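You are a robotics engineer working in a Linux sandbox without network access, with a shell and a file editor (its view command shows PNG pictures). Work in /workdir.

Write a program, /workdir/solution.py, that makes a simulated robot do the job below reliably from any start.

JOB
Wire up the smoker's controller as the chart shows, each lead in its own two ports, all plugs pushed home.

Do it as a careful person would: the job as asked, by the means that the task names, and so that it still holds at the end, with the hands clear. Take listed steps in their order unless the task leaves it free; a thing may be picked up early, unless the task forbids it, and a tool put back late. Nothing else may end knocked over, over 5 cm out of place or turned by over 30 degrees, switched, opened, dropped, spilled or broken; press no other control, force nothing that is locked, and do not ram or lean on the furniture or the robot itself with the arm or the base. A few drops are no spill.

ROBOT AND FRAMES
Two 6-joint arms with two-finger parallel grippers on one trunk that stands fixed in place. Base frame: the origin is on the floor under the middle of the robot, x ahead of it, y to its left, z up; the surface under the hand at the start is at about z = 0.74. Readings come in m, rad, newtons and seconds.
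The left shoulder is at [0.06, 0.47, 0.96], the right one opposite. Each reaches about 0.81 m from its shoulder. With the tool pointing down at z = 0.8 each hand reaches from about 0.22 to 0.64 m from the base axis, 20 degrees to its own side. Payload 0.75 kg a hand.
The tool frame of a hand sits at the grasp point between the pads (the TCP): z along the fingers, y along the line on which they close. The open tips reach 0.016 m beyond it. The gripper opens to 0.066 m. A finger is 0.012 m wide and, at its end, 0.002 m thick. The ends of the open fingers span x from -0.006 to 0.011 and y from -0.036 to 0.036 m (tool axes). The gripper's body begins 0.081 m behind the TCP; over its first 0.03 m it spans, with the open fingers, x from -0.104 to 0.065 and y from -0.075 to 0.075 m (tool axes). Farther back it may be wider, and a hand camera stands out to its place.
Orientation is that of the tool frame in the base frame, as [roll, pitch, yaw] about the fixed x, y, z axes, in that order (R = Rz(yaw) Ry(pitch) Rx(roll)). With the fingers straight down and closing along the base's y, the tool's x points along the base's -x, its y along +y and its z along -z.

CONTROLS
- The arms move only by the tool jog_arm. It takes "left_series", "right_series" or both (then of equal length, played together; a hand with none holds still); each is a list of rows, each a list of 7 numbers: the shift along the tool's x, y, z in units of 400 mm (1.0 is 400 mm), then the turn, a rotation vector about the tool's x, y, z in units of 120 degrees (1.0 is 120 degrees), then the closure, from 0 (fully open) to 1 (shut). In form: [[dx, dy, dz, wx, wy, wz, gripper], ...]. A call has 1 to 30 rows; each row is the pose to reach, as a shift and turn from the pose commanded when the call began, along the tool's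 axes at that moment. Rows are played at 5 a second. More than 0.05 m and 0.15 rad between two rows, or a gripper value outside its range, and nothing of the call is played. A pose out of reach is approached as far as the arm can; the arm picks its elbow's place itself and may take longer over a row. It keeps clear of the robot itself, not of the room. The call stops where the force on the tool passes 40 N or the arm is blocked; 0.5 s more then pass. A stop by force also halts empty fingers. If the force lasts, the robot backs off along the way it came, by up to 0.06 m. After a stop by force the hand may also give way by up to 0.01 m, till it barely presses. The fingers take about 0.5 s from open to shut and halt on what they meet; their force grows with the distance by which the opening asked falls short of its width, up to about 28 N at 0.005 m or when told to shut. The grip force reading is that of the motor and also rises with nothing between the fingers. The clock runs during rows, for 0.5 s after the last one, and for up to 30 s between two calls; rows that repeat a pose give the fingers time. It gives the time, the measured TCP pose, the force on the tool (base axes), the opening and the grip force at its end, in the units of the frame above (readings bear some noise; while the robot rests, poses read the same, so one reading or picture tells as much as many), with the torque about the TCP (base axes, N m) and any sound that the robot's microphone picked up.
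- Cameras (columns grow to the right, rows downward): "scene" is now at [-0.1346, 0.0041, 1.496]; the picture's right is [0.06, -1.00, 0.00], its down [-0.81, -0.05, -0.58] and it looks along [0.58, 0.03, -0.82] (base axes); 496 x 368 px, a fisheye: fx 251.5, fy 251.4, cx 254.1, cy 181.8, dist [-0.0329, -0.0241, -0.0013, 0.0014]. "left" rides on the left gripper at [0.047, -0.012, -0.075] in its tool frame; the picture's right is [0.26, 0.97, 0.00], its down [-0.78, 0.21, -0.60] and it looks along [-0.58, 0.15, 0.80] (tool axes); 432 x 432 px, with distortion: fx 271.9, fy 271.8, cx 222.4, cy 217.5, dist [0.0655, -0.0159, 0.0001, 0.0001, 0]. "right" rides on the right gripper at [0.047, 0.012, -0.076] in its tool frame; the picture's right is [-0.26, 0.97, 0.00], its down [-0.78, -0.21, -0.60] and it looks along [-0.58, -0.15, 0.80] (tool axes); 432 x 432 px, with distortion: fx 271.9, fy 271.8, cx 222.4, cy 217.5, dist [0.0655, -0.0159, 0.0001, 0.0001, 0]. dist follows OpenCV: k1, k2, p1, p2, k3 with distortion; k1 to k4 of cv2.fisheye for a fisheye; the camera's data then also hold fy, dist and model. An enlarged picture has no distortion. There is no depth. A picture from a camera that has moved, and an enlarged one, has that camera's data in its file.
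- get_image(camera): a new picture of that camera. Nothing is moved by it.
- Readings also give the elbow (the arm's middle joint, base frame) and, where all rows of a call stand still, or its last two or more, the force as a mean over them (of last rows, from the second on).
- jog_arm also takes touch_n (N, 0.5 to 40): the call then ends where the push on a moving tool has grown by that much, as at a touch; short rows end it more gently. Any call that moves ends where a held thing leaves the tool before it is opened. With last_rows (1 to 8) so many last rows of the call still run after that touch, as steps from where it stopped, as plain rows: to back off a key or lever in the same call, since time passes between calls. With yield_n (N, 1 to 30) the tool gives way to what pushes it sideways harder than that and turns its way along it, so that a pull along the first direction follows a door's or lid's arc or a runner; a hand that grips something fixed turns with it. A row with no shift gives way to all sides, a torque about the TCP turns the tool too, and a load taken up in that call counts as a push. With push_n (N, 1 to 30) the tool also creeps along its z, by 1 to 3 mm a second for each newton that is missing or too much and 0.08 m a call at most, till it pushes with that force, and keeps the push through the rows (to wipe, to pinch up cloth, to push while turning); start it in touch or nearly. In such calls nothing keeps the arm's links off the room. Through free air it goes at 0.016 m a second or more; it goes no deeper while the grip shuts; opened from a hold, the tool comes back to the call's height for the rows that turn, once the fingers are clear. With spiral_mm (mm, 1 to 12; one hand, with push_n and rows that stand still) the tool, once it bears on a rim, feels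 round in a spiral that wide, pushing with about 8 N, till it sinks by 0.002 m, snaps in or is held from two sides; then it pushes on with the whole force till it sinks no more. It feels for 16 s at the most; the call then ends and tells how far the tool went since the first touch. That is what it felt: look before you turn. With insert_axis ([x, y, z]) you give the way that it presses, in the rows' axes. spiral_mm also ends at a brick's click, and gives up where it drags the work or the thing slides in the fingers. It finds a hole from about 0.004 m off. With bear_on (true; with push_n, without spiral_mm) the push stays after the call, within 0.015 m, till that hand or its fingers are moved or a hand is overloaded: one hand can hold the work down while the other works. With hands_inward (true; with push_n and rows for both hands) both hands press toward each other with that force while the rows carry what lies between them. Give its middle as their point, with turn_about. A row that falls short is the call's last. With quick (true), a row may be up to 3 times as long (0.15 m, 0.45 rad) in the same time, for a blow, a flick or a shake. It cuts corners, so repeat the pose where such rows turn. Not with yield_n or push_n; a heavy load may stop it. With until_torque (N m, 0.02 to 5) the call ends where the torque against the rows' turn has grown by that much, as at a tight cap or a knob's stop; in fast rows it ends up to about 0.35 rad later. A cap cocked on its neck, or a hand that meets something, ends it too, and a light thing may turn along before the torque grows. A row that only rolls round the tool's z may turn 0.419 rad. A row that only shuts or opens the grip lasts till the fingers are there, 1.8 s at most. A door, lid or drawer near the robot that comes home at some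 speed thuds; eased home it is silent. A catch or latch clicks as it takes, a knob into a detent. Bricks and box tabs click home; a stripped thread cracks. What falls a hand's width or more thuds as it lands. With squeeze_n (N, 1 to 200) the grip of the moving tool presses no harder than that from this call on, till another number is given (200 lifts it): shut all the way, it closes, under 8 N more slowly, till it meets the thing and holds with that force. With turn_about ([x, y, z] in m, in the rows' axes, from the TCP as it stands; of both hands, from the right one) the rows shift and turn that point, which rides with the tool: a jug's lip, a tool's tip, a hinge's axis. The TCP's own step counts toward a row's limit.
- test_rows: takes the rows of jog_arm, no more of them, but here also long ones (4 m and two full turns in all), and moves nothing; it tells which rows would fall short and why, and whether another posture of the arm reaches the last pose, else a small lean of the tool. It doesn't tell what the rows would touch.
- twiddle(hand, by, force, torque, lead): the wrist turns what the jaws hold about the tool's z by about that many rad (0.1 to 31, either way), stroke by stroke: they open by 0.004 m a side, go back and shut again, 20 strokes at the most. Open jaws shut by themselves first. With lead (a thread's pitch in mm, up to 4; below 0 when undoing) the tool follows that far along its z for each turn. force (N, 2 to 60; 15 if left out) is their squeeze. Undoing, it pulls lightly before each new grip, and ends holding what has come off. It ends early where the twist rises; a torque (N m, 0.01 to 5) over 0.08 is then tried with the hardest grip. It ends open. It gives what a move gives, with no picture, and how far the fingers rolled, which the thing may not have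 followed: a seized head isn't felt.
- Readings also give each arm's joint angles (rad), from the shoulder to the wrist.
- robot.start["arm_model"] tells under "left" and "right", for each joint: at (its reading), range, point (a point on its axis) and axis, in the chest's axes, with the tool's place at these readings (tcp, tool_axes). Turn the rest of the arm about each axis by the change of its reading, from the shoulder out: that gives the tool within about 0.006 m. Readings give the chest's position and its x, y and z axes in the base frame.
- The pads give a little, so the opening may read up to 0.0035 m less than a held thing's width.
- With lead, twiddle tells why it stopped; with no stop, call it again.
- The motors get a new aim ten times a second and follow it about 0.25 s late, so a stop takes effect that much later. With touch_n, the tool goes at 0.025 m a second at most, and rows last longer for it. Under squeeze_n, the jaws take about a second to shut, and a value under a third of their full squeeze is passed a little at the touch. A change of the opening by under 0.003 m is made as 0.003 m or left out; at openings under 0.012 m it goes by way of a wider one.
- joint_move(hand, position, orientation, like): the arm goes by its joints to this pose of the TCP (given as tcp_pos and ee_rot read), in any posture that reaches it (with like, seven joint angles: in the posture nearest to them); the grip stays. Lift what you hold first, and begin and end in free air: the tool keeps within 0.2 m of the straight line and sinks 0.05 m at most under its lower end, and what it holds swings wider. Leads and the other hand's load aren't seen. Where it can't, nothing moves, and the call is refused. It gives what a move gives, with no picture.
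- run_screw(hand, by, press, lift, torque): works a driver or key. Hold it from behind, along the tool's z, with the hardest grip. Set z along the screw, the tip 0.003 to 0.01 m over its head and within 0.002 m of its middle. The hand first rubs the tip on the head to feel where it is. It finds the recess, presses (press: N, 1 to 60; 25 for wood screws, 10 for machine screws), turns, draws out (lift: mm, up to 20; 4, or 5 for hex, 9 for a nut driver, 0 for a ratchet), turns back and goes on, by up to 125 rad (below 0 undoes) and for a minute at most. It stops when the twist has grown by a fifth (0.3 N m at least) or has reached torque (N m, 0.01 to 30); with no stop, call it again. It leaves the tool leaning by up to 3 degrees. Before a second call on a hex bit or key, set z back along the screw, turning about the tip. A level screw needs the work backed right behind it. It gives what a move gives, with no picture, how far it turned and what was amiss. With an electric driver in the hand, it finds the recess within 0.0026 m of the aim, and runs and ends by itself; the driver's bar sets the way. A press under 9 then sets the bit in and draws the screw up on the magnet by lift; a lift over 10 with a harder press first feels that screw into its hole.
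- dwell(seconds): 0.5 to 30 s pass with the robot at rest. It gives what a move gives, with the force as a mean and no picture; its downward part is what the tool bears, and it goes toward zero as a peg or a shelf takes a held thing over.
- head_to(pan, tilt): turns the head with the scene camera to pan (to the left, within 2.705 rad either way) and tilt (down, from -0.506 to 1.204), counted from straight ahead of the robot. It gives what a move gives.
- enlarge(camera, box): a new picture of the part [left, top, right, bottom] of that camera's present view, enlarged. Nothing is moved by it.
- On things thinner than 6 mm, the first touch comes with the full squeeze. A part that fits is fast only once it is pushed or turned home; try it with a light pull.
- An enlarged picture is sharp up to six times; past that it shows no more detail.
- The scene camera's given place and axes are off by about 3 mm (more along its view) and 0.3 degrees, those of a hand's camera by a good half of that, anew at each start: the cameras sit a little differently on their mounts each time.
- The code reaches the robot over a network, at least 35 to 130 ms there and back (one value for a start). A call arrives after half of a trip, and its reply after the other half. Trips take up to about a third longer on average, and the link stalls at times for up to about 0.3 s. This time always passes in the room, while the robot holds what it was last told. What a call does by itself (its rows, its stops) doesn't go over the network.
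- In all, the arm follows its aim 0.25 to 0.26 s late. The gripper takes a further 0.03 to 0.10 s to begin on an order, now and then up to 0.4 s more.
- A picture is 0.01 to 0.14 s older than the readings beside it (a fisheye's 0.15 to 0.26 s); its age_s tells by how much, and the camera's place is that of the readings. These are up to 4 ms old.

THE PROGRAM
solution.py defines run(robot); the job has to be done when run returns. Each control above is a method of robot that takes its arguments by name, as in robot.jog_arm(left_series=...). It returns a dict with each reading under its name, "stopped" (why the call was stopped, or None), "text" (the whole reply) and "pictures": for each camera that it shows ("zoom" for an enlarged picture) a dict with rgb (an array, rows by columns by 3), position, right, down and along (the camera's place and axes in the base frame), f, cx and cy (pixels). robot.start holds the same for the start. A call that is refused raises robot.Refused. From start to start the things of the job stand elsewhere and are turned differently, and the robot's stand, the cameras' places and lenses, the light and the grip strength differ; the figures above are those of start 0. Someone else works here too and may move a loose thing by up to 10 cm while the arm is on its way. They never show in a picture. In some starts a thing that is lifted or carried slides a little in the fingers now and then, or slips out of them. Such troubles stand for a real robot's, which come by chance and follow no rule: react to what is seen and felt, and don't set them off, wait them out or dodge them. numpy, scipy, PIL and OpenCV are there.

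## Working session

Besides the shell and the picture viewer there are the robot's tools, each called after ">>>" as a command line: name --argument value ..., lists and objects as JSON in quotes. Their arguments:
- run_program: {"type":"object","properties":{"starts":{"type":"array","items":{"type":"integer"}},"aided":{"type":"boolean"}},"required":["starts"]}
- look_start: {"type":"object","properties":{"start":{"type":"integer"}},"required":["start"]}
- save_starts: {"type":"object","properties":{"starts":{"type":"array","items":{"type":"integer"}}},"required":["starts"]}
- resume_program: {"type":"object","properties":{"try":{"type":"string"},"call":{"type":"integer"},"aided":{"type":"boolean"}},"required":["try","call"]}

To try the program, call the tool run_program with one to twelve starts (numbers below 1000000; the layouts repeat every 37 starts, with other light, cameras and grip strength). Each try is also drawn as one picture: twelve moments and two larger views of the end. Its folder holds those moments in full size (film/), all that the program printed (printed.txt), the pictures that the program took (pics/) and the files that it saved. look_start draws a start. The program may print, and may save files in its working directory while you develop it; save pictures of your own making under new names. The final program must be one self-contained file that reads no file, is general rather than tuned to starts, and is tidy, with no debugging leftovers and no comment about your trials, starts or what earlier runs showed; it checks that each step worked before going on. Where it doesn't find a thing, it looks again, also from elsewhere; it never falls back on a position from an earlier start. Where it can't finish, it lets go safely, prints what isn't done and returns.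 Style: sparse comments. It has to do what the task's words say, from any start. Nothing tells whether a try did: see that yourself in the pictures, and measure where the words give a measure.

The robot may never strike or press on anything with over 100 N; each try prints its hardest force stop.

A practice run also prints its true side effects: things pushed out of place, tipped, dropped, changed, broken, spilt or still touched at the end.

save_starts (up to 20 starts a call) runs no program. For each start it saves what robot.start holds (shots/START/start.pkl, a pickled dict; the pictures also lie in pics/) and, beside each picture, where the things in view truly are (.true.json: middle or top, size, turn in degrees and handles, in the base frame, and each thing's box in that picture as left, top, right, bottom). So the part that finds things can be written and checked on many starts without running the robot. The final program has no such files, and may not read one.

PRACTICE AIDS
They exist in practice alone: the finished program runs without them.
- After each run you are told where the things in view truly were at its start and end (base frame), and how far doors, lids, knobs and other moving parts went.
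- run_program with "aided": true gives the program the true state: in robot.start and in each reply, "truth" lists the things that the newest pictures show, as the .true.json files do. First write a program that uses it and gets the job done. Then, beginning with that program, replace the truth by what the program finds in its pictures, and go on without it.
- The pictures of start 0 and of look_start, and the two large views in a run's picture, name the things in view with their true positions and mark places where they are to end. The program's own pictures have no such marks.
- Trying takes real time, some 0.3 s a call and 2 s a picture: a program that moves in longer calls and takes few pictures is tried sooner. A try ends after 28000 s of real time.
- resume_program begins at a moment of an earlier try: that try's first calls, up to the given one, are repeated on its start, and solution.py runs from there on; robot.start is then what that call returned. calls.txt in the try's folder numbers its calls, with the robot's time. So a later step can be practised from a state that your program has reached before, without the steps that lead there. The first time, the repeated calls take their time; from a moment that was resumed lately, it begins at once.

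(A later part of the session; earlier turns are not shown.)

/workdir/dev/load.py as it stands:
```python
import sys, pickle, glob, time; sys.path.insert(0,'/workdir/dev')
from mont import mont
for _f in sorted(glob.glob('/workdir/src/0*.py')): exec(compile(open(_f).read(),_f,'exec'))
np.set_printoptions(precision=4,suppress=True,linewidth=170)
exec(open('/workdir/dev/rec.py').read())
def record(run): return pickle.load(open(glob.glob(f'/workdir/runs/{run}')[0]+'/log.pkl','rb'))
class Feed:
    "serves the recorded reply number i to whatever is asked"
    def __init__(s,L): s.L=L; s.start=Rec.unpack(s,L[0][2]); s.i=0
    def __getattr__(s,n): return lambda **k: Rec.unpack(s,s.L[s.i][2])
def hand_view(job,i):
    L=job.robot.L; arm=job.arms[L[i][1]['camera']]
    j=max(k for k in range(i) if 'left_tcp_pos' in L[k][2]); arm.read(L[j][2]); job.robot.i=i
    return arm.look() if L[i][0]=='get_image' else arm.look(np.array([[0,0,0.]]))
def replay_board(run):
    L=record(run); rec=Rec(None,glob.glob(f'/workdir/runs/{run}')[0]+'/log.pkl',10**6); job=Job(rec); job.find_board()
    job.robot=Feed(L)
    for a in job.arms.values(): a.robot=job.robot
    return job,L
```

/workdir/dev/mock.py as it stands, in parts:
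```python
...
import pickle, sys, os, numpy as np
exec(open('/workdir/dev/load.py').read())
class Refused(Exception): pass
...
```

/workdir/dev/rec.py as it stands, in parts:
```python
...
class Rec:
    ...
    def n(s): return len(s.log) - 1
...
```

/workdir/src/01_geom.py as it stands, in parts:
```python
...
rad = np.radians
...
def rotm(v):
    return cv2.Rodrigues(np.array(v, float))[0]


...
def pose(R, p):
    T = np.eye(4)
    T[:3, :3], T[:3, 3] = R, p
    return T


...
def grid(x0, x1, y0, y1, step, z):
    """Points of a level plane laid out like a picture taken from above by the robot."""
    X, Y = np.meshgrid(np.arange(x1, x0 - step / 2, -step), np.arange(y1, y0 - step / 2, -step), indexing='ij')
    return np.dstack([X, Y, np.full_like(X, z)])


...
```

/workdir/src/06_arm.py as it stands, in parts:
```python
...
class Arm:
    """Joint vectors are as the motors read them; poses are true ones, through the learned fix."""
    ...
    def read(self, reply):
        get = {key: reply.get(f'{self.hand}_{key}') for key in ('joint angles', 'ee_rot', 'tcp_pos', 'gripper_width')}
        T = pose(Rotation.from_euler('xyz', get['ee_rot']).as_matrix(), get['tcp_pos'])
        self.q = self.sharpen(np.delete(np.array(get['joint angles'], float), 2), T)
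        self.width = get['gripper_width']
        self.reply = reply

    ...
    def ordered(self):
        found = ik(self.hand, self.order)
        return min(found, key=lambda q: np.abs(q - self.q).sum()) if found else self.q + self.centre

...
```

```bash
cd /workdir && cat src/03_board.py src/04_locate.py src/05_plugs.py; cat dev/show.py dev/mont.py
```

```text
# The board, in its own frame: the origin lies under the middle of the row of box ports

TABLE, PLANK, BOX_TOP, UNIT_TOP = 0.74, 0.758, 0.784, 0.8007
BOX_Y = (0.31, 0.235, 0.16, -0.16, -0.235, -0.31)
PORTS = np.array([[0.0, y, BOX_TOP] for y in BOX_Y] + [[0.0132, 0.035 * (2.5 - i), UNIT_TOP] for i in range(6)])
BOXES = [(-0.02, 0.04, y - 0.03, y + 0.03, BOX_TOP) for y in BOX_Y]
UNIT = (-0.008, 0.101, -0.11, 0.11, UNIT_TOP)
SHEET = (-0.06, 0.13, -0.37, 0.37, 0.0005)


def within(p, block, pad=0.0):
    x0, x1, y0, y1 = block[:4]
    return (p[..., 0] > x0 - pad) & (p[..., 0] < x1 + pad) & (p[..., 1] > y0 - pad) & (p[..., 1] < y1 + pad)


def spot_board(view):
    """Match six light boxes beside a dark controller; gives the fit and the board's pose."""
    step, best = 0.003, (0.0, None)
    cells = grid(-0.06, 0.066, -0.36, 0.36, step, BOX_TOP)
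    light = sum(within(cells, (-0.044, 0.038, y - 0.03, y + 0.03)) for y in BOX_Y)
    pattern = blur(light - 0.6 * within(cells, (-0.032, 0.1, -0.11, 0.11)), 1)
    for yaw in rad(np.arange(-16, 17, 2)):
        field = grid(0.25, 0.85, -0.7, 0.7, step, BOX_TOP)
        img = view.sample(field @ rz(yaw).T)[0].min(2).astype(np.float32)
        fit, (c, r) = summit(cv2.matchTemplate(img, pattern, cv2.TM_CCOEFF_NORMED))
        if fit > best[0]:
            best = fit, pose(rz(yaw), rz(yaw) @ (field[0, 0] - cells[0, 0] - np.array([r, c, 0]) * step))
    return best


def spot_port(view, place, ringed, reach):
    """Find a port's mouth near its expected place; gives the fit, its pixel and its radius."""
    step = 0.0004
    half = 0.007 + reach
    cells = grid(-half, half, -half, half, step, 0) + place
    img, ok = view.sample(cells, gray(view.rgb))
    r = norm(grid(-0.0068, 0.0068, -0.0068, 0.0068, step, 0), axis=2)
    best = (0.0, None, 0.0)
    for radius in (0.0025, 0.0035) if ok.all() else ():
        pattern = blur((r > radius) + 3.0 * ringed * (np.abs(r - radius - 0.0004) < 0.0004), 1.3)
        fit, (col, row) = summit(cv2.matchTemplate(img, pattern, cv2.TM_CCOEFF_NORMED))
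        if fit > best[0]:
            best = fit, view.project(cells[0, 0] - np.array([row, col, 0]) * step - [0.0068, 0.0068, 0]), radius
    return best


class Board:
    def __init__(self, T, views):
        """Settle the board's pose and the error of the scene camera on the ports seen in these views."""
        self.T, self.camera_error = T, np.eye(4)
        for reach in (0.01, 0.002):
            seen = []
            for v in views:
                for i, p in enumerate(self.ports):
                    fit, uv, _ = spot_port(v, p, i >= 6, reach)
                    if fit > 0.6:
                        seen.append((v, i, uv))
            if len({i for _, i, _ in seen}) < 9:
                raise Trouble('the ports of the board are not in plain view')

            def misfit(x):
                B, E = T @ pose(rz(x[2]), [x[0], x[1], 0]), nudge(x[3:])
                return np.r_[np.ravel([v.project(apply(B, PORTS[i]), v.given @ E) - uv for v, i, uv in seen]) / 0.3,
                             x[3:] / [0.003, 0.003, 0.005, 0.005, 0.005, 0.005]]

            x = least_squares(misfit, least_squares(misfit, np.zeros(9), x_scale=0.01).x, x_scale=0.01, loss='soft_l1').x
            self.T, self.camera_error = T @ pose(rz(x[2]), [x[0], x[1], 0]), nudge(x[3:])
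            for v in views:
                v.T = v.given @ self.camera_error
        self.dbg = x, seen, misfit(x)
        self.sheets = {z: mosaic(views, apply(self.T, grid(*SHEET, z)))[0] for z in (BOX_TOP, UNIT_TOP)}

    @property
    def ports(self):
        return apply(self.T, PORTS)

    def local(self, pts):
        return apply(inv(self.T), pts)

    def paint(self, pts, z):
        uv = (np.array([SHEET[3], SHEET[1]]) - pts[..., 1::-1]) / SHEET[4]
        return cv2.remap(self.sheets[z], np.clip(uv, -99, 9999).astype(np.float32), None, cv2.INTER_LINEAR)


# Where a hand's camera stands, told from the marks on the board

MARKS = ([(p, 0.007, 0.007) for p in PORTS]
         + [(p + [0.0265, side * 0.012, 0], 0.0115, 0.016) for p in PORTS[:6] for side in (-1, 1)]
         + [(p + [0.0265, 0, 0], 0.015, 0.011) for p in PORTS[6:]]
         + [(np.array([0.083, y, UNIT_TOP]), 0.011, 0.02) for y in (0.085, 0.052, -0.004)])


def finger_corners(width):
    """Two fingers, each as a tip and a root of four corners, in tool axes."""
    ends = ((0.016, -0.003, 0.007, 0.003), (-0.057, -0.028, 0.028, 0.022))
    return np.array([[[x, side * (width / 2 + y), z] for z, x0, x1, thick in ends for x in (x0, x1) for y in (0, thick)]
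                     for side in (1, -1)])


def detail(img):
    return blur(img, 0.8) - blur(img, 4)


def rough_place(view, board):
    """Slide, turn and raise the camera till the print on the board's top faces lines up."""
    step, pad, best = 0.002, 40, (0.0, view.T)
    start, mid = view.T, view.on_plane(view.size * [0.5, 0.35], BOX_TOP)
    grey, faces = blur(gray(view.rgb), 1.2), []
    for z, blocks in ((BOX_TOP, BOXES), (UNIT_TOP, [UNIT])):
        cells = grid(-0.02, 0.1, -0.34, 0.34, step, z)
        top = np.float32(sum(within(cells, b) for b in blocks))
        faces.append((apply(board.T, grid(-0.02 - pad * step, 0.1 + pad * step, -0.34 - pad * step, 0.34 + pad * step, step, z)),
                      top, top * detail(gray(board.paint(cells, z)))))
    for yaw in rad(np.arange(-12, 13, 3)):
        for rise in (-0.04, -0.02, 0, 0.02, 0.04):
            view.T = pose(rz(yaw), mid - rz(yaw) @ mid + UP * rise) @ start
            agree, energy = 0, 1e4
            for field, top, pattern in faces:
                seen = cv2.erode(view.sample(field, view.free)[0], np.ones((5, 5), np.uint8))
                img = detail(view.sample(field, grey)[0]) * seen
                agree = agree + cv2.matchTemplate(img, pattern, cv2.TM_CCORR)
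                energy = energy + cv2.matchTemplate(img * img, top, cv2.TM_CCORR)
            fit, (c, r) = summit(agree / np.sqrt(np.abs(energy)))
            if fit > best[0]:
                best = fit, shifted(view.T, board.T[:3, :3] @ [r - pad, c - pad, 0] * step)
    view.T = best[1]


def match_marks(view, board, reach):
    found, due, step, grey = [], 0, 0.0005 if reach < 0.005 else 0.001, gray(view.rgb)
    for centre, hx, hy in MARKS:
        cells = grid(-hx, hx, -hy, hy, step, 0) + centre
        corners = apply(board.T, cells[[0, 0, -1, -1], [0, -1, 0, -1]])
        away = apply(board.T, centre) - view.eye
        if not view.inside(view.project(corners), 2).all() or -unit(away)[2] < 0.2 or away @ view.T[:3, 2] < 0.02:
            continue
        if view.sample(apply(board.T, cells), view.free)[0].mean() < 0.9:
            continue
        due += 1
        field = grid(-hx - reach, hx + reach, -hy - reach, hy + reach, step, 0) + centre
        soft = max(0.5 * step * view.f / norm(away), 0.4)
        img = blur(view.sample(apply(board.T, field), blur(grey, soft))[0], 0.7)
        pattern = blur(gray(board.paint(cells, centre[2])), 0.7)
        fit, (c, r) = summit(cv2.matchTemplate(img, pattern, cv2.TM_CCOEFF_NORMED))
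        if fit > 0.7:
            seen = centre + np.array([reach - r * step, reach - c * step, 0])
            found.append((apply(board.T, centre), view.project(apply(board.T, seen)), 0.15 + 0.0001 * view.f / norm(away)))
    return found, due


def locate(view, board, doubt, reaches, share):
    """Correct the view's pose on the marks; gives the covariance of the result, or None."""
    start, x = view.T, np.zeros(6)
    doubt = np.repeat(doubt, 3)
    for reach in reaches:
        found, due = match_marks(view, board, reach)
        if len(found) < 3:
            view.T = start
            return None
        pts, uv, sigma = (np.array(a) for a in zip(*found))

        def misfit(x, slack):
            return np.r_[((view.project(pts, start @ nudge(x)) - uv) / (sigma[:, None] * slack)).ravel(), x / doubt]

        for slack in (10, 3, 1):
            sol = least_squares(misfit, x, x_scale=0.01, loss='cauchy', f_scale=2, args=(slack,))
            x = sol.x
        view.T = start @ nudge(x)
    good = norm(sol.fun[:-6].reshape(-1, 2), axis=1) < 4
    view.dbg = pts, sol.fun[:-6].reshape(-1, 2) * sigma[:, None], uv, good, due
    if good.sum() < max(3, share * due):
        view.T = start
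        return None
    return np.linalg.inv(sol.jac.T @ sol.jac + np.diag(0.01 / doubt ** 2))


# Plugs

RADIUS, BODY, RELIEF = 0.0075, 0.028, 0.01
LYING = TABLE + RADIUS
COLOURS = {'red': (-1, 12, 0.35), 'orange': (22, 8, 0.5), 'yellow': (50, 9, 0.42),
           'green': (130, 35, 0.22), 'blue': (221, 16, 0.35), 'purple': (266, 24, 0.25)}


def white_point(rgb):
    px = rgb.reshape(-1, 3).astype(np.float32)
    px = px[(px.min(1) > 30) & (px.max(1) < 245)]
    return np.median(px / px.mean(1, keepdims=True), 0)


def colour_map(rgb, colour):
    hue, width, least = COLOURS[colour]
    h, s, v = cv2.split(cv2.cvtColor(blur(rgb, 0.7) / 255, cv2.COLOR_RGB2HSV))
    off = np.abs((h - hue + 180) % 360 - 180)
    return np.clip((width - off) / 3 + 0.5, 0, 1) * np.clip((s - least) / 0.12 + 0.5, 0, 1) * np.clip(s * v / 0.025 - 0.7, 0, 1)


class Plug:
    def __init__(self, colour, centre, axis, fit=0.0):
        self.colour, self.centre, self.axis, self.fit = colour, np.array(centre, float), unit(axis), fit

    @property
    def face(self):
        return self.centre + self.axis * BODY / 2

    def moved(self, T):
        return Plug(self.colour, apply(T, self.centre), T[:3, :3] @ self.axis, self.fit)

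    def rims(self):
        u, v = across(self.axis)
        a = np.linspace(0, 2 * np.pi, 36, endpoint=False)[:, None]
        ring = np.cos(a) * u + np.sin(a) * v
        return np.vstack([self.face - self.axis * s + ring * (0.99 * RADIUS - r)
                          for s, r in ((0, 0), (BODY - 0.001, 0), (BODY, 0.001))])


def plug_patterns():
    """What a lying plug looks like from above at 1 mm a cell, for every turn."""
    cells = grid(-0.03, 0.03, -0.03, 0.03, 0.001, 0)
    out = []
    for turn in rad(np.arange(0, 360, 6)):
        ahead, aside = np.moveaxis(cells @ rz(turn), 2, 0)[:2]
        s, t = np.abs(ahead), np.abs(aside)
        body = (s < 0.0135) & (t > 0.003) & (t < 0.007)
        tail = (ahead < -0.016) & (s < 0.027) & (t < 0.0025)
        flanks = (s < 0.0135) & (t > 0.0085) & (t < 0.0125)
        nose = (ahead > 0.016) & (s < 0.025) & (t < 0.006)
        shoulders = (ahead < -0.017) & (s < 0.027) & (t > 0.0055) & (t < 0.009)
        parts = ((body, 0.85), (tail, 0.15), (flanks, -0.5), (nose, -0.25), (shoulders, -0.1))
        out.append((turn, np.float32(sum(w * m / m.sum() for m, w in parts))))
    return out


PATTERNS = plug_patterns()


def lead_mask(img, colour):
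    mask = colour_map(img, colour)
    strength = blur(np.ptp(img, axis=2), 0.7) * (mask > 0.3)
    return mask * np.clip((strength / (ndimage.maximum_filter(strength, 9) + 1e-3) - 0.35) / 0.2, 0, 1)


def spot_plugs(mask, cells, colour):
    """Plugs in a colour mask of a level plane sampled at 1 mm, the clearest first."""
    mask = np.pad(blur(mask, 0.8), 38)
    thick, found = blur(mask, 4.5), []
    for r, c in np.argwhere((thick == ndimage.maximum_filter(thick, 9)) & (thick > 0.5)):
        crop = mask[max(r - 38, 0):r + 39, max(c - 38, 0):c + 39]
        if crop.shape != (77, 77):
            continue
        scores = [cv2.matchTemplate(crop, pattern, cv2.TM_CCORR) for _, pattern in PATTERNS]
        k = int(np.argmax([s.max() for s in scores]))
        dr, dc = np.unravel_index(scores[k].argmax(), scores[k].shape)
        centre = cells[0, 0] - np.array([r + dr - 46, c + dc - 46, 0]) * 0.001
        found.append(Plug(colour, centre, heading(PATTERNS[k][0]), scores[k].max()))
    kept = []
    for p in sorted(found, key=lambda p: -p.fit):
        if p.fit > 0.56 and all(norm(p.centre - k.centre) > 0.015 for k in kept):
            kept.append(p)
    return kept


def outline(uv):
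    order = cv2.convexHull(np.float32(uv), returnPoints=False).ravel()
    edges = np.roll(uv[order], -1, 0) - uv[order]
    order, edges = order[norm(edges, axis=1) > 1e-3], edges[norm(edges, axis=1) > 1e-3]
    normals = edges[:, ::-1] * [1, -1] / norm(edges, axis=1, keepdims=True)
    return order, edges, normals * np.sign(np.sum(normals * (uv[order] - uv.mean(0))))


def beyond(uv, pts):
    """How far pixels lie outside the convex outline of others."""
    order, _, normals = outline(uv)
    return (pts @ normals.T - (normals * uv[order]).sum(1)).max(1)


def plug_edges(view, plug, mask, img, reach):
    rims = plug.rims()
    uv = view.project(rims)
    order, edges, normals = outline(uv)
    run = np.r_[0, np.cumsum(norm(edges, axis=1))]
    at = np.linspace(0, run[-1], 160, endpoint=False)
    k = np.searchsorted(run, at, 'right') - 1
    t = ((at - run[k]) / (run[k + 1] - run[k]))[:, None]
    pts, normals = uv[order[k]] + edges[k] * t, normals[k]
    scale = view.f / norm(plug.centre - view.eye)
    stride = max(0.5, scale * 0.00005)
    steps = np.arange(-1, 1.001, 1 / (round(max(reach * scale, 2) / stride) + 5))
    steps = steps / (steps[1] - steps[0]) * stride
    lines = np.float32(pts[:, None] + normals[:, None] * steps[:, None])
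    inner, colours = (cv2.remap(a, lines, None, cv2.INTER_LINEAR) for a in (mask, img))
    change = norm(colours[:, 7:-3] - colours[:, 3:-7], axis=2)
    score = np.sqrt(change) * np.clip(2 * (inner[:, :-10] - inner[:, 10:]), 0, 1)
    j = np.clip(score.argmax(1), 1, score.shape[1] - 2)
    a, b, c = (score[np.arange(len(j)), j + d] for d in (-1, 0, 1))
    offset = steps[5 + j] + stride * np.clip(0.5 * (a - c) / np.minimum(a - 2 * b + c, -1e-9), -1, 1)
    tail = plug.centre - plug.axis * BODY / 2
    u, v = across(plug.axis)
    neck = view.project(np.array([tail - plug.axis * s + 0.0048 * (np.cos(a) * u + np.sin(a) * v)
                                  for s in (-0.002, RELIEF) for a in np.arange(0, 6.2, 0.52)]))
    ok = (b > 2.5) & view.inside(lines).all(1) & (beyond(neck, pts) > 0)
    return (pts + normals * offset[:, None])[ok]


def fit_plug(view, plug, prior, reaches=(0.004, 0.002, 0.0008, 0.0005)):
    """Lay the body's outline on the picture; the result's fit is the share of it that is seen."""
    mask, img = colour_map(view.rgb / view.white, plug.colour), blur(view.rgb, 0.7)
    u, v = across(plug.axis)
    scale = view.f / norm(plug.centre - view.eye)

    def placed(x):
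        return Plug(plug.colour, plug.centre + x[:3], plug.axis + u * x[3] + v * x[4])

    x = np.zeros(5)
    for reach in reaches:
        edge = plug_edges(view, placed(x), mask, img, reach)
        if len(edge) < 30:
            return Plug(plug.colour, plug.centre, plug.axis, 0.0)
        sigma = 0.3 + scale * (0.0001 + 0.1 * reach)

        def misfit(x):
            off = beyond(view.project(placed(x).rims()), edge) / sigma
            return np.r_[np.sign(off) * np.sqrt(np.log1p(off ** 2)) * 0.5, prior(placed(x))]

        x = least_squares(misfit, x, x_scale=[0.001] * 3 + [0.03] * 2, max_nfev=15).x
    result = placed(x)
    view.dbg = edge
    result.fit = np.sum(np.abs(beyond(view.project(result.rims()), edge)) < 0.6 + scale * 0.0003) / 160
    return result

"""show.py RUN sel cols size : pictures of a recorded run by call number"""
import sys,pickle,glob,cv2,numpy as np
sys.path.insert(0,'/workdir/dev'); from mont import mont
L=pickle.load(open(glob.glob(f'/workdir/runs/{sys.argv[1]}')[0]+'/log.pkl','rb'))
sel=set()
for part in sys.argv[2].split(','):
    a,_,b=part.partition('-'); sel|=set(range(int(a),int(b or a)+1))
only=sys.argv[5] if len(sys.argv)>5 else None
ims,lab=[],[]
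for i,(n,k,r) in enumerate(L):
    if i in sel and i and r['pictures'] and (not only or (only=='hand')!=(k['camera']=='scene')):
        ims.append((255*(cv2.imdecode(list(r['pictures'].values())[0]['rgb'],1)[...,::-1]/255.)**0.8).astype(np.uint8)); lab.append(f"{i} {k['camera']}")
mont(ims,int(sys.argv[3]),int(sys.argv[4]),labels=lab); print(len(ims))
import sys, cv2, glob, numpy as np
def mont(ims, cols=3, size=496, out='/workdir/pics/m.png', labels=None):
    o=[]
    for i,im in enumerate(ims):
        s=size/max(im.shape[:2]); im=cv2.resize(im,None,fx=s,fy=s,interpolation=cv2.INTER_AREA if s<1 else cv2.INTER_CUBIC)
        c=np.zeros((size,size,3),np.uint8); c[:im.shape[0],:im.shape[1]]=im[:size,:size]
        if labels: cv2.putText(c,str(labels[i]),(4,16),0,0.5,(0,255,255),1,cv2.LINE_AA)
        o.append(c)
    while len(o)%cols: o.append(np.zeros_like(o[0]))
    cv2.imwrite(out,np.vstack([np.hstack(o[i:i+cols]) for i in range(0,len(o),cols)]))
if __name__=='__main__':
    run=glob.glob(f'/workdir/runs/{sys.argv[1]}*')[0]
    f=sorted(glob.glob(run+'/pics/*.png'))
    if len(sys.argv)>2 and sys.argv[2]!='all':
        sel=sys.argv[2]
        if '-' in sel:
            a,b=map(int,sel.split('-')); f=[x for x in f if a<=int(x.split('/')[-1].split('_')[0])<=b]
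        else:
            n=set(map(int,sel.split(','))); f=[x for x in f if int(x.split('/')[-1].split('_')[0]) in n]
    cols=int(sys.argv[3]) if len(sys.argv)>3 else 3
    size=int(sys.argv[4]) if len(sys.argv)>4 else 496
    mont([cv2.imread(x) for x in f],cols,size,labels=[x.split('/')[-1][:-4] for x in f])
```

>>> run_program --starts '[0]'

```text
start 0: the program ran to its end; ended at 308 s after 320 calls; force stops 0; side effects: none; picture: runs/013_start0/film.png
truly, at the start (base frame, m): red lead middle [0.466, 0.259, 0.748]; red plug middle [0.433, 0.097, 0.747], turned 165.0 degrees; orange lead middle [0.439, -0.231, 0.743]; orange plug middle [0.442, -0.065, 0.747], turned 9.0 degrees; orange plug middle [0.435, -0.396, 0.747], turned 2.0 degrees; purple lead middle [0.316, 0.189, 0.743]; purple plug middle [0.335, 0.354, 0.747], turned 3.0 degrees; purple plug middle [0.296, 0.025, 0.747], turned -4.0 degrees; yellow lead middle [0.413, 0.101, 0.743]; yellow plug middle [0.432, 0.268, 0.747], turned 3.0 degrees; yellow plug middle [0.395, -0.066, 0.747], turned -3.0 degrees; green lead middle [0.316, -0.326, 0.745]; green plug middle [0.294, -0.158, 0.747], turned 5.0 degrees; green plug middle [0.33, -0.495, 0.747], turned -177.0 degrees; blue lead middle [0.321, -0.226, 0.75]; blue plug middle [0.327, -0.059, 0.747], turned -4.0 degrees
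truly, at the end (base frame, m): red lead middle [0.466, 0.259, 0.748]; orange lead middle [0.441, -0.231, 0.743]; orange plug middle [0.437, -0.397, 0.748], turned 5.0 degrees; purple lead middle [0.438, 0.055, 0.811]; purple plug middle [0.503, 0.12, 0.797], turned -10.0 degrees; yellow lead middle [0.413, 0.101, 0.743]; green lead middle [0.445, -0.108, 0.782]; blue lead middle [0.363, -0.066, 0.746]
0.8 3. ] [-3.9 -2.9 -1.3] 
157 -3.5 0 [-3.5 -0.8 7.5] [-3.1 -0.6 4.4] [-4. -1.1 -1.1] 
164 -2 0 [-3.  1.2 6.9] [-1.7 1.  3. ] [-0.7355 -1.1199 -1.4352] 
170 0 0 [ 0.1 -0.5 8.8] [-0.1 -0.7 3.7] [ 1.0044 0.1468 -1.9855] 
4 [ 1.  0.5 -3.8] [ 5.4 -2.1 7.5] 
8 [ 1.1 0.7 -5.9] [ 2. -2.1 12.3] 
12 [ 0.  1.1 -9.8] [ 3.2 -3. 11.9] snap
in hand 0.5563 [0.0024 0.001 0.0113] [ 0.7307 -0.0036 0.6826]
in hand 0.625 [0.0022 0.0011 0.0115] [0.7232 0.0018 0.6906]
in hand 0.8375 [0.0018 0.0009 0.012 ] [0.7334 0.0149 0.6796]
seated [ 1.3947 0.4869 -0.4519] [ 0.0425 -0.015 -0.999 ]
sight 2 0.9083 0.8438 [ 0.3295 -0.4896 0.7461] [ 0.0685 -0.9976 -0.007 ]
sight 2 0.9206 0.8625 [ 0.3299 -0.4894 0.7458] [ 0.0665 -0.9977 -0.0108]
down [ 0.3 -0.1 0.2 1.3 3.2 3.5]
down [ 0.3 -0.1 0.2 1.3 3.2 3.5] [-7.6 -1. 11. ]
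shut 0.0137 [0.0033 0.0003 0.0113] [0.767 0.0034 0.6416]
in hand 0.5813 [0.0027 0.0003 0.0106] [0.7514 0.004 0.6598]
in hand 0.6562 [0.0028 0.0002 0.0106] [0.7892 0.0135 0.614 ]
in hand 0.6312 [0.0028 0.0003 0.0105] [0.767 0.0004 0.6416]
locate 5 5 [-0.1031 1.0817 -0.2552]
port 0.6067 0.0025 [ 0.0251 1.0568 -0.095 ]
port 0.5588 0.0025 [-0.2038 1.1198 -0.4515]
in hand 0.6875 [0.0026 0.0002 0.0111] [ 0.7634 -0.0002 0.6459]
CALL 203 [ 0.7382 0.5599 1.7535 -1.4497 0.4117 1.7771]
209 0 5 [0.3 6.6 6.7] [-0.3 4.1 2.3] [ 0.2 6.2 -0.4] 
216 0 4 [0.1 3.9 7.4] [0.8 2.7 4.6] [0.8 4.7 0.2] 
223 0 3 [0.7 2.3 7.9] [-0.8 2.8 3.5] [ 0.7 5.2 -0.3] 
230 0 2 [1.3 0. 8.1] [-0.6 3.5 4.1] [ 0.7964 0.8433 -1.9341] 
237 0 -5 [ 0.6 -6.3 8.4] [-0.5 -3.3 3.6] [ 1.8 -5.5 -0.6] 
244 0 -4 [ 1.4 -4.1 8.7] [ 0. -3.5 3.5] [ 0.7656 -0.3022 -1.4092] 
251 0 -3 [ 0.4 -3.5 7.9] [ 0.4 -1.3 4.3] [ 0.1 0.1 -2.4] 
258 0 -2 [ 1.7 -2.5 10.5] [-0.9 -0.  3.1] [ 2.1 -1.1 -0.2] 
265 5 0 [ 4.9 -0.7 8.4] [ 5.8 -3.  4.3] [ 6.  0.4 -0.2] 
272 3.5 0 [3.3 0.8 8.4] [3.1 0.2 3.2] [ 4.7 0.4 -0.3] 
279 2 0 [0.7 1.8 6.2] [2.4 1.4 4.8] [ 2.4 2. -0.3] 
286 -5 0 [-4.6 0.4 9.2] [-5.5 1.2 3.8] [-2.8 0.1 -0.2] 
292 -3.5 0 [-3.2 0.3 8.8] [-3.7 -0.4 3.4] [-3.1 2. -0.1] 
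299 -2 0 [-2. -1.1 8. ] [-2.6 1.3 4.1] [ 0.7277 -1.5674 -0.5402] 
306 0 0 [-0.5 0.2 7.8] [ 0.7 -1.8 3.8] [-0.0737 0.2574 -1.9049] 
4 [-0.3 0.1 -3.6] [ 1.6 -3.3 8. ] 
8 [-0.6 -0.3 -8.9] [2.8 1.8 9.7] 
12 [ -1.7  0. -14.2] [-0.8 -4.7 17. ] snap
in hand 0.35 [0.0024 0.0003 0.0107] [0.7865 0.0272 0.617 ]
in hand 0.3688 [0.0024 0.0003 0.0107] [0.7846 0.0268 0.6194]
in hand 0.6937 [0.0009 0.0008 0.0114] [0.8025 0.0212 0.5963]
seated [-1.5685 0.4592 0.3716] [-0.0797 0.0015 -0.9968]
```

```bash
cd /workdir && head -50 runs/013_start0/printed.txt; ls runs/013_start0 runs/013_start0/film
```

```text
left [ 0.09  0.07 -0.48  0.16 -0.29  2.21] [-0.5  1.9 -0.3  0.9  0.4 -0.8 -0.4  0.8  0.1]
right [ 1.18  0.26  0.17 -5.15 -2.46  5.29] [-7.   7.8  0.3 -0.2 -0.4 -4.2  1.4 -1.8 -0.7]
sight 3 0.9384 0.8562 [0.3394 0.3562 0.7483] [ 0.1184 0.993 -0.0007]
sight 2 0.9353 0.85 [0.3392 0.3566 0.7471] [ 0.1142 0.9935 -0.0012]
down [ 0.5 -0.5 1.2 -1.1 -2.4 -0.6]
down [ 0.5 -0.5 1.2 -1.1 -2.4 -0.6] [-9.  4.2 11.5]
shut 0.0137 [ 0.0031 -0.0006 0.0125] [ 0.7666 -0.0006 0.6422]
in hand 0.5813 [0.0026 0.0012 0.0119] [0.7857 0.0057 0.6186]
in hand 0.6438 [0.0025 0.0012 0.0122] [ 0.7841 -0.002  0.6207]
in hand 0.5312 [0.0028 0.001 0.0114] [0.7832 0.0098 0.6217]
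locate 8 8 [0.0248 0.4317 0.2866]
no port 0.
port 0.9538 0.0035 [0.1274 0.7834 0.4023]
in hand 0.5563 [0.0027 0.001 0.0116] [0.7698 0.0085 0.6382]
CALL 74 [ 0.8 0.6 1.8 -1.7 0.4 2.1]
78 0 5 [-0.8 6.2 3.8] [-0.6 4.6 4. ] [ 2.  3.1 -0.9] 
84 0 4 [0.7 3.7 8.3] [-0.1 4.4 3.6] [ 1.4 5.6 -0.9] 
91 0 3 [-1.8 3.6 6.6] [-0.8 2.5 3.5] [ 0.  2.5 -1.6] 
97 0 2 [-1.3 0.9 7.1] [0.1 2.7 4.6] [ 1.  0.4 -2.5] 
103 0 -5 [ 0.3 -3.6 7.6] [ 0.3 -5.1 4.4] [ 0.9 -4. -0.8] 
110 0 -4 [ 0.5 -4.2 8.6] [-1.4 -3.8 1.4] [ 2.3 -3.2 -1. ] 
117 0 -3 [-0. -3.3 8.9] [-0.6 -2.1 3.3] [ 0.9 -1.3 -2.1] 
124 0 -2 [-0.7 -3.3 7.3] [ 0.1 -2.4 4. ] [ 0.6 -2.1 -1.4] 
131 5 0 [4.4 1.7 7.2] [5. 0.5 2.9] [ 6.2 -0.2 -0.8] 
137 3.5 0 [3.9 0.1 7.5] [3.3 0.8 3.9] [ 5.9 -0.8 -1. ] 
144 2 0 [1.7 0.1 8.2] [ 2.3 -0.7 4.4] [ 3.2 -1.8 -1. ] 
151 -5 0 [-5. -1.6 9.1] [-5.5 -0.8 3. ] [-3.9 -2.9 -1.3] 
157 -3.5 0 [-3.5 -0.8 7.5] [-3.1 -0.6 4.4] [-4. -1.1 -1.1] 
164 -2 0 [-3.  1.2 6.9] [-1.7 1.  3. ] [-0.7355 -1.1199 -1.4352] 
170 0 0 [ 0.1 -0.5 8.8] [-0.1 -0.7 3.7] [ 1.0044 0.1468 -1.9855] 
4 [ 1.  0.5 -3.8] [ 5.4 -2.1 7.5] 
8 [ 1.1 0.7 -5.9] [ 2. -2.1 12.3] 
12 [ 0.  1.1 -9.8] [ 3.2 -3. 11.9] snap
in hand 0.5563 [0.0024 0.001 0.0113] [ 0.7307 -0.0036 0.6826]
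in hand 0.625 [0.0022 0.0011 0.0115] [0.7232 0.0018 0.6906]
in hand 0.8375 [0.0018 0.0009 0.012 ] [0.7334 0.0149 0.6796]
seated [ 1.3947 0.4869 -0.4519] [ 0.0425 -0.015 -0.999 ]
sight 2 0.9083 0.8438 [ 0.3295 -0.4896 0.7461] [ 0.0685 -0.9976 -0.007 ]
sight 2 0.9206 0.8625 [ 0.3299 -0.4894 0.7458] [ 0.0665 -0.9977 -0.0108]
down [ 0.3 -0.1 0.2 1.3 3.2 3.5]
down [ 0.3 -0.1 0.2 1.3 3.2 3.5] [-7.6 -1. 11. ]
shut 0.0137 [0.0033 0.0003 0.0113] [0.767 0.0034 0.6416]
in hand 0.5813 [0.0027 0.0003 0.0106] [0.7514 0.004 0.6598]
in hand 0.6562 [0.0028 0.0002 0.0106] [0.7892 0.0135 0.614 ]
in hand 0.6312 [0.0028 0.0003 0.0105] [0.767 0.0004 0.6416]
locate 5 5 [-0.1031 1.0817 -0.2552]
port 0.6067 0.0025 [ 0.0251 1.0568 -0.095 ]
port 0.5588 0.0025 [-0.2038 1.1198 -0.4515]
in hand 0.6875 [0.0026 0.0002 0.0111] [ 0.7634 -0.0002 0.6459]
CALL 203 [ 0.7382 0.5599 1.7535 -1.4497 0.4117 1.7771]
runs/013_start0:
calls.txt
film
film.png
log.pkl
pics
printed.txt
solution.py

runs/013_start0/film:
00_0s.png
01_15s.png
02_43s.png
03_63s.png
04_82s.png
05_106s.png
06_125s.png
07_157s.png
08_189s.png
09_223s.png
10_275s.png
11_308s.png
```

View /workdir/runs/013_start0/film.png

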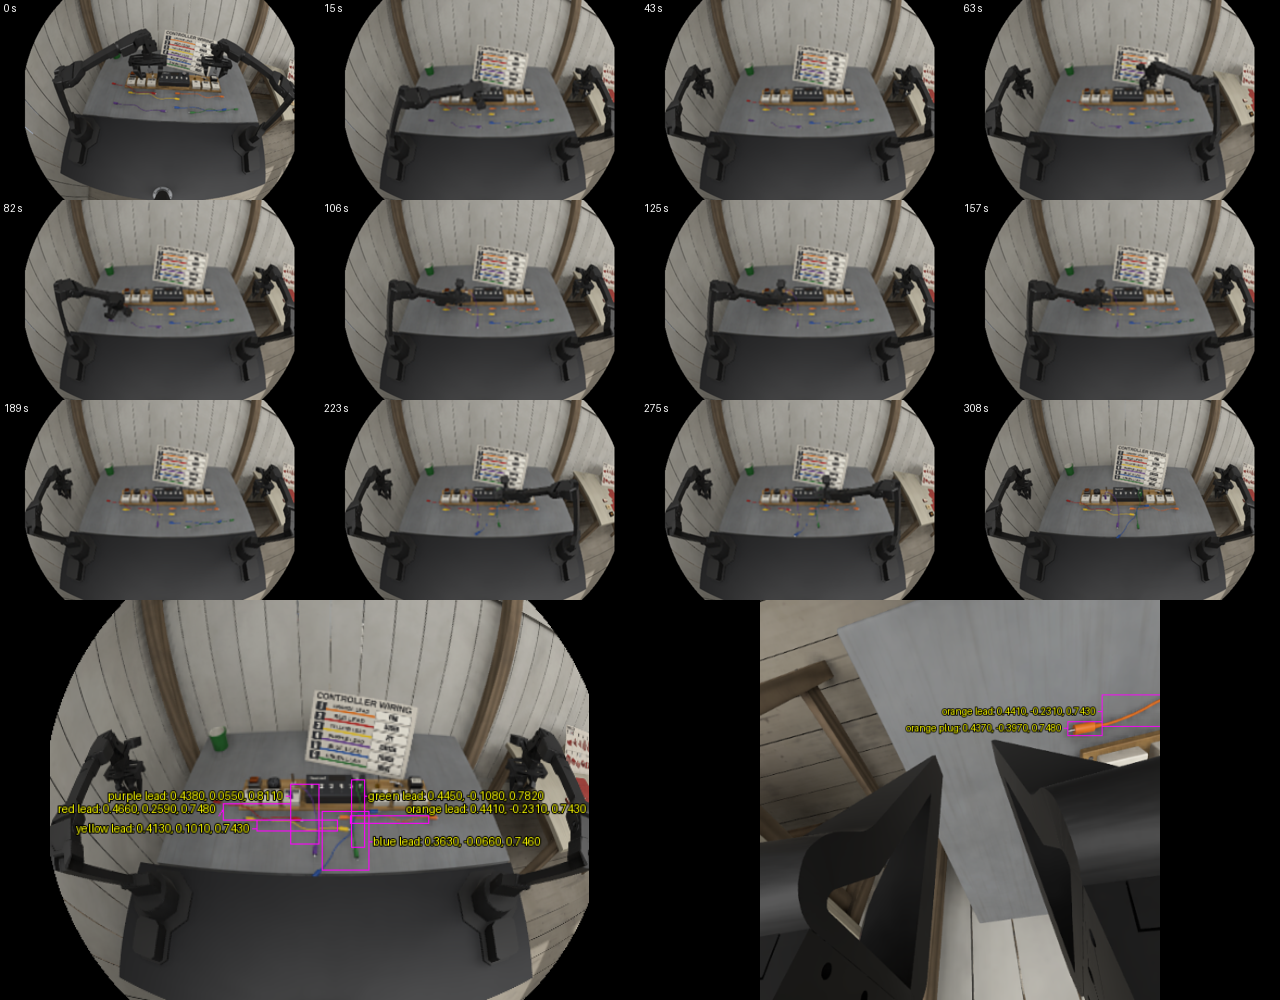

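```bash
cd /workdir && python3 dev/show.py 013_start0 50-79,170-186 5 300 hand && python3 - <<'E'
import pickle
L=pickle.load(open('runs/013_start0/log.pkl','rb'))
print([(i,n[:3]) for i,(n,k,r) in enumerate(L) if 45<i<80 or 168<i<205 or i>304])
E
```

```text
16
[(46, 'jog'), (47, 'jog'), (48, 'get'), (49, 'jog'), (50, 'jog'), (51, 'get'), (52, 'jog'), (53, 'enl'), (54, 'enl'), (55, 'enl'), (56, 'jog'), (57, 'jog'), (58, 'enl'), (59, 'jog'), (60, 'enl'), (61, 'jog'), (62, 'jog'), (63, 'jog'), (64, 'enl'), (65, 'jog'), (66, 'enl'), (67, 'jog'), (68, 'enl'), (69, 'jog'), (70, 'get'), (71, 'enl'), (72, 'jog'), (73, 'enl'), (74, 'enl'), (75, 'jog'), (76, 'jog'), (77, 'jog'), (78, 'enl'), (79, 'jog'), (169, 'jog'), (170, 'enl'), (171, 'jog'), (172, 'jog'), (173, 'jog'), (174, 'enl'), (175, 'jog'), (176, 'enl'), (177, 'jog'), (178, 'enl'), (179, 'jog'), (180, 'get'), (181, 'jog'), (182, 'enl'), (183, 'enl'), (184, 'enl'), (185, 'jog'), (186, 'jog'), (187, 'enl'), (188, 'jog'), (189, 'enl'), (190, 'jog'), (191, 'jog'), (192, 'jog'), (193, 'enl'), (194, 'jog'), (195, 'enl'), (196, 'jog'), (197, 'enl'), (198, 'jog'), (199, 'get'), (200, 'enl'), (201, 'jog'), (202, 'enl'), (203, 'enl'), (204, 'jog'), (305, 'jog'), (306, 'enl'), (307, 'jog'), (308, 'jog'), (309, 'jog'), (310, 'enl'), (311, 'jog'), (312, 'enl'), (313, 'jog'), (314, 'enl'), (315, 'jog'), (316, 'get'), (317, 'jog'), (318, 'enl'), (319, 'enl'), (320, 'enl')]
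```

View /workdir/pics/m.png

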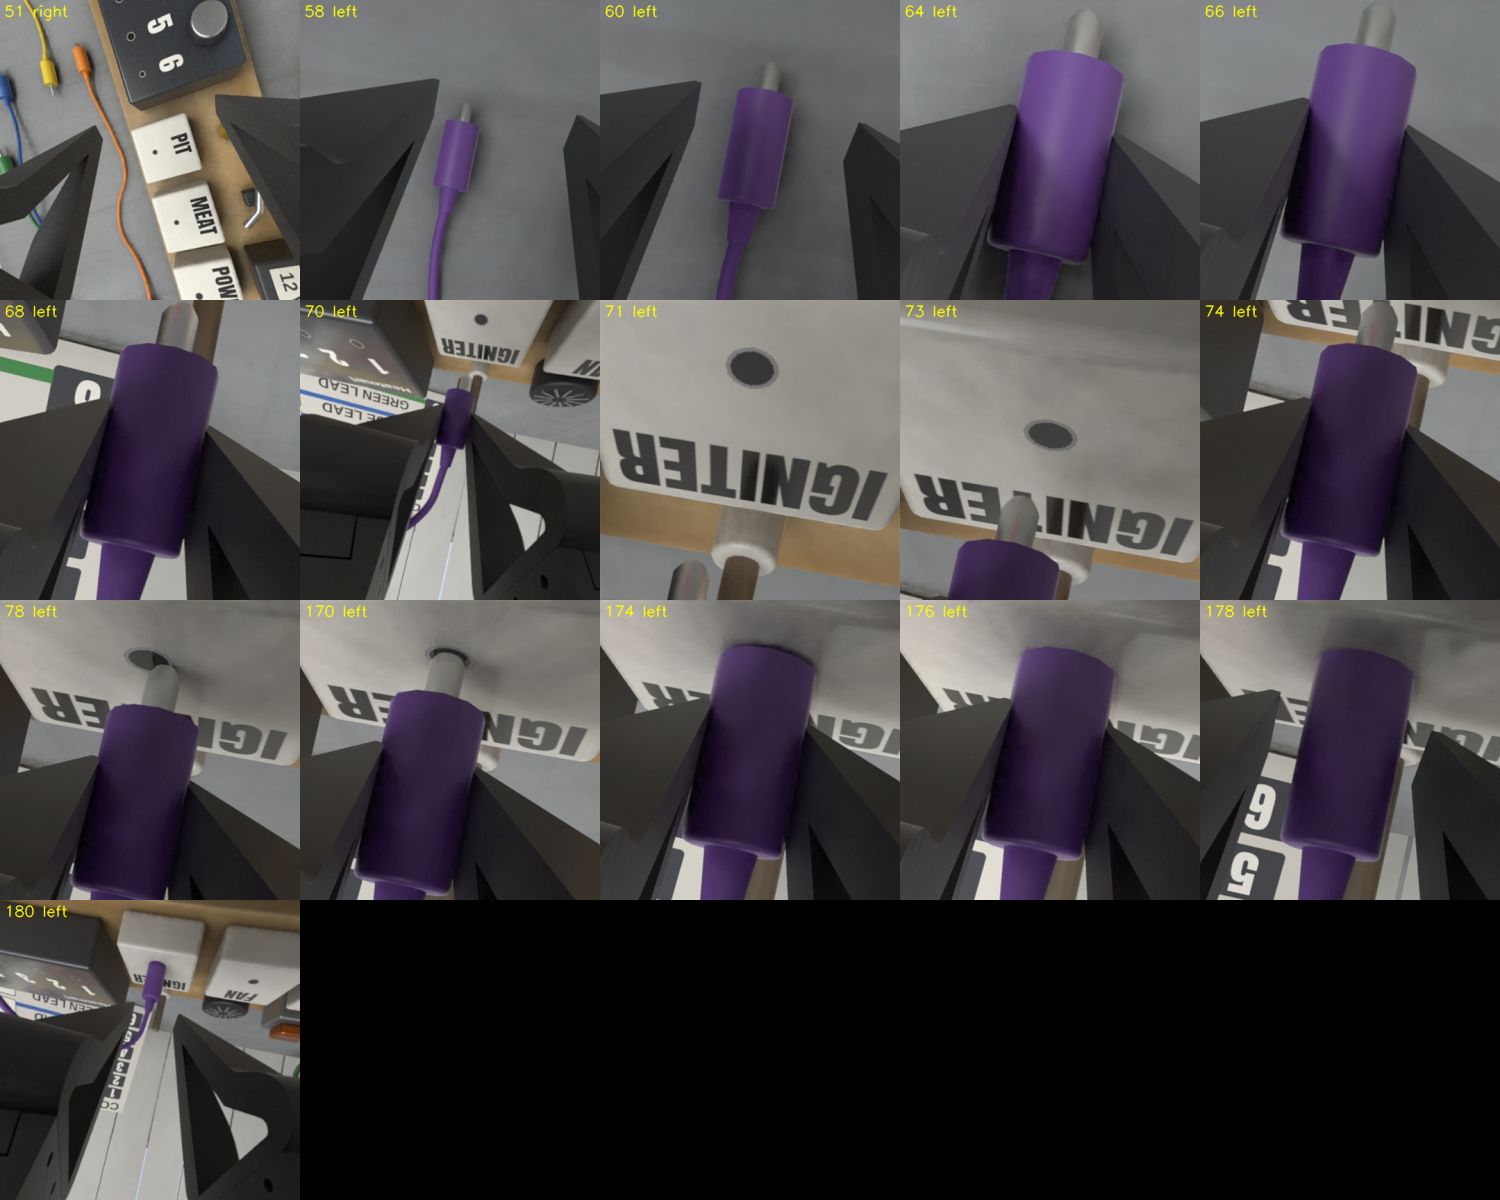

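```bash
cd /workdir && python3 dev/show.py 013_start0 187-320 6 250 hand
```

```text
28
```

View /workdir/pics/m.png

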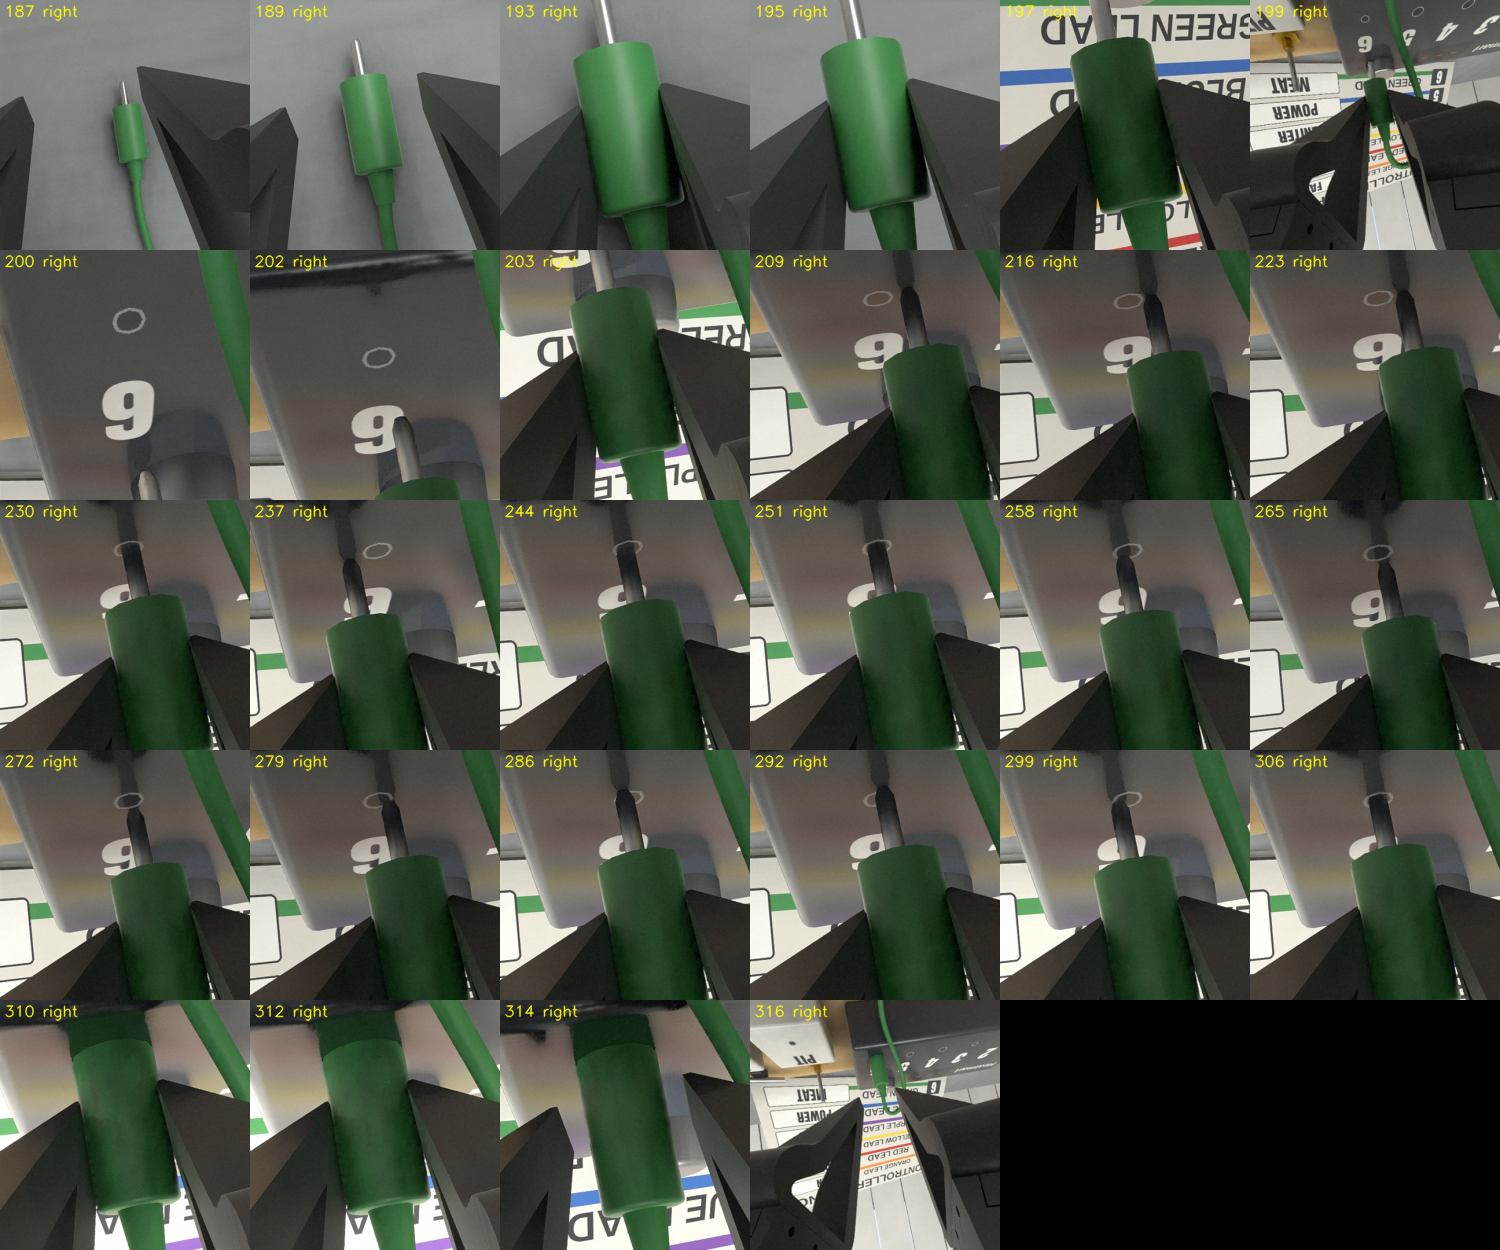

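```bash
cd /workdir && cat > dev/t.py <<'E'
exec(open('/workdir/dev/load.py').read())
L=record('013_start0'); F=Feed(L)
import matplotlib; matplotlib.use('Agg'); import matplotlib.pyplot as plt
fig,ax=plt.subplots(6,2,figsize=(15,13))
for c,(hand,lo,hi) in enumerate((('left',72,171),('right',201,307))):
    arm=Arm(F,hand); D=[]
    for i,(n,k,r) in enumerate(L):
        if n=='jog_arm' and hand+'_series' in k:
            row=np.array(k[hand+'_series'][-1]); arm.order=arm.order@pose(rotm(row[3:6]*rad(120)),row[:3]*0.4)
            q0=arm.q; arm.read(r)
            if lo<=i<=hi: D.append(np.r_[i,arm.ordered()-arm.q,arm.q-q0,where_ if 0 else 0])
    D=np.array(D)
    for j in range(6):
        ax[j,c].scatter(D[:,7+j]*1000,D[:,1+j]*1000,c=D[:,0],s=14); ax[j,c].grid(); ax[j,c].set_ylabel(f'slack {j}')
plt.tight_layout(); plt.savefig('pics/m.png',dpi=85)
E
python3 dev/t.py
```

```text
Traceback (most recent call last):
  File "/workdir/dev/t.py", line 3, in <module>
    import matplotlib; matplotlib.use('Agg'); import matplotlib.pyplot as plt
    ^^^^^^^^^^^^^^^^^
ModuleNotFoundError: No module named 'matplotlib'
```

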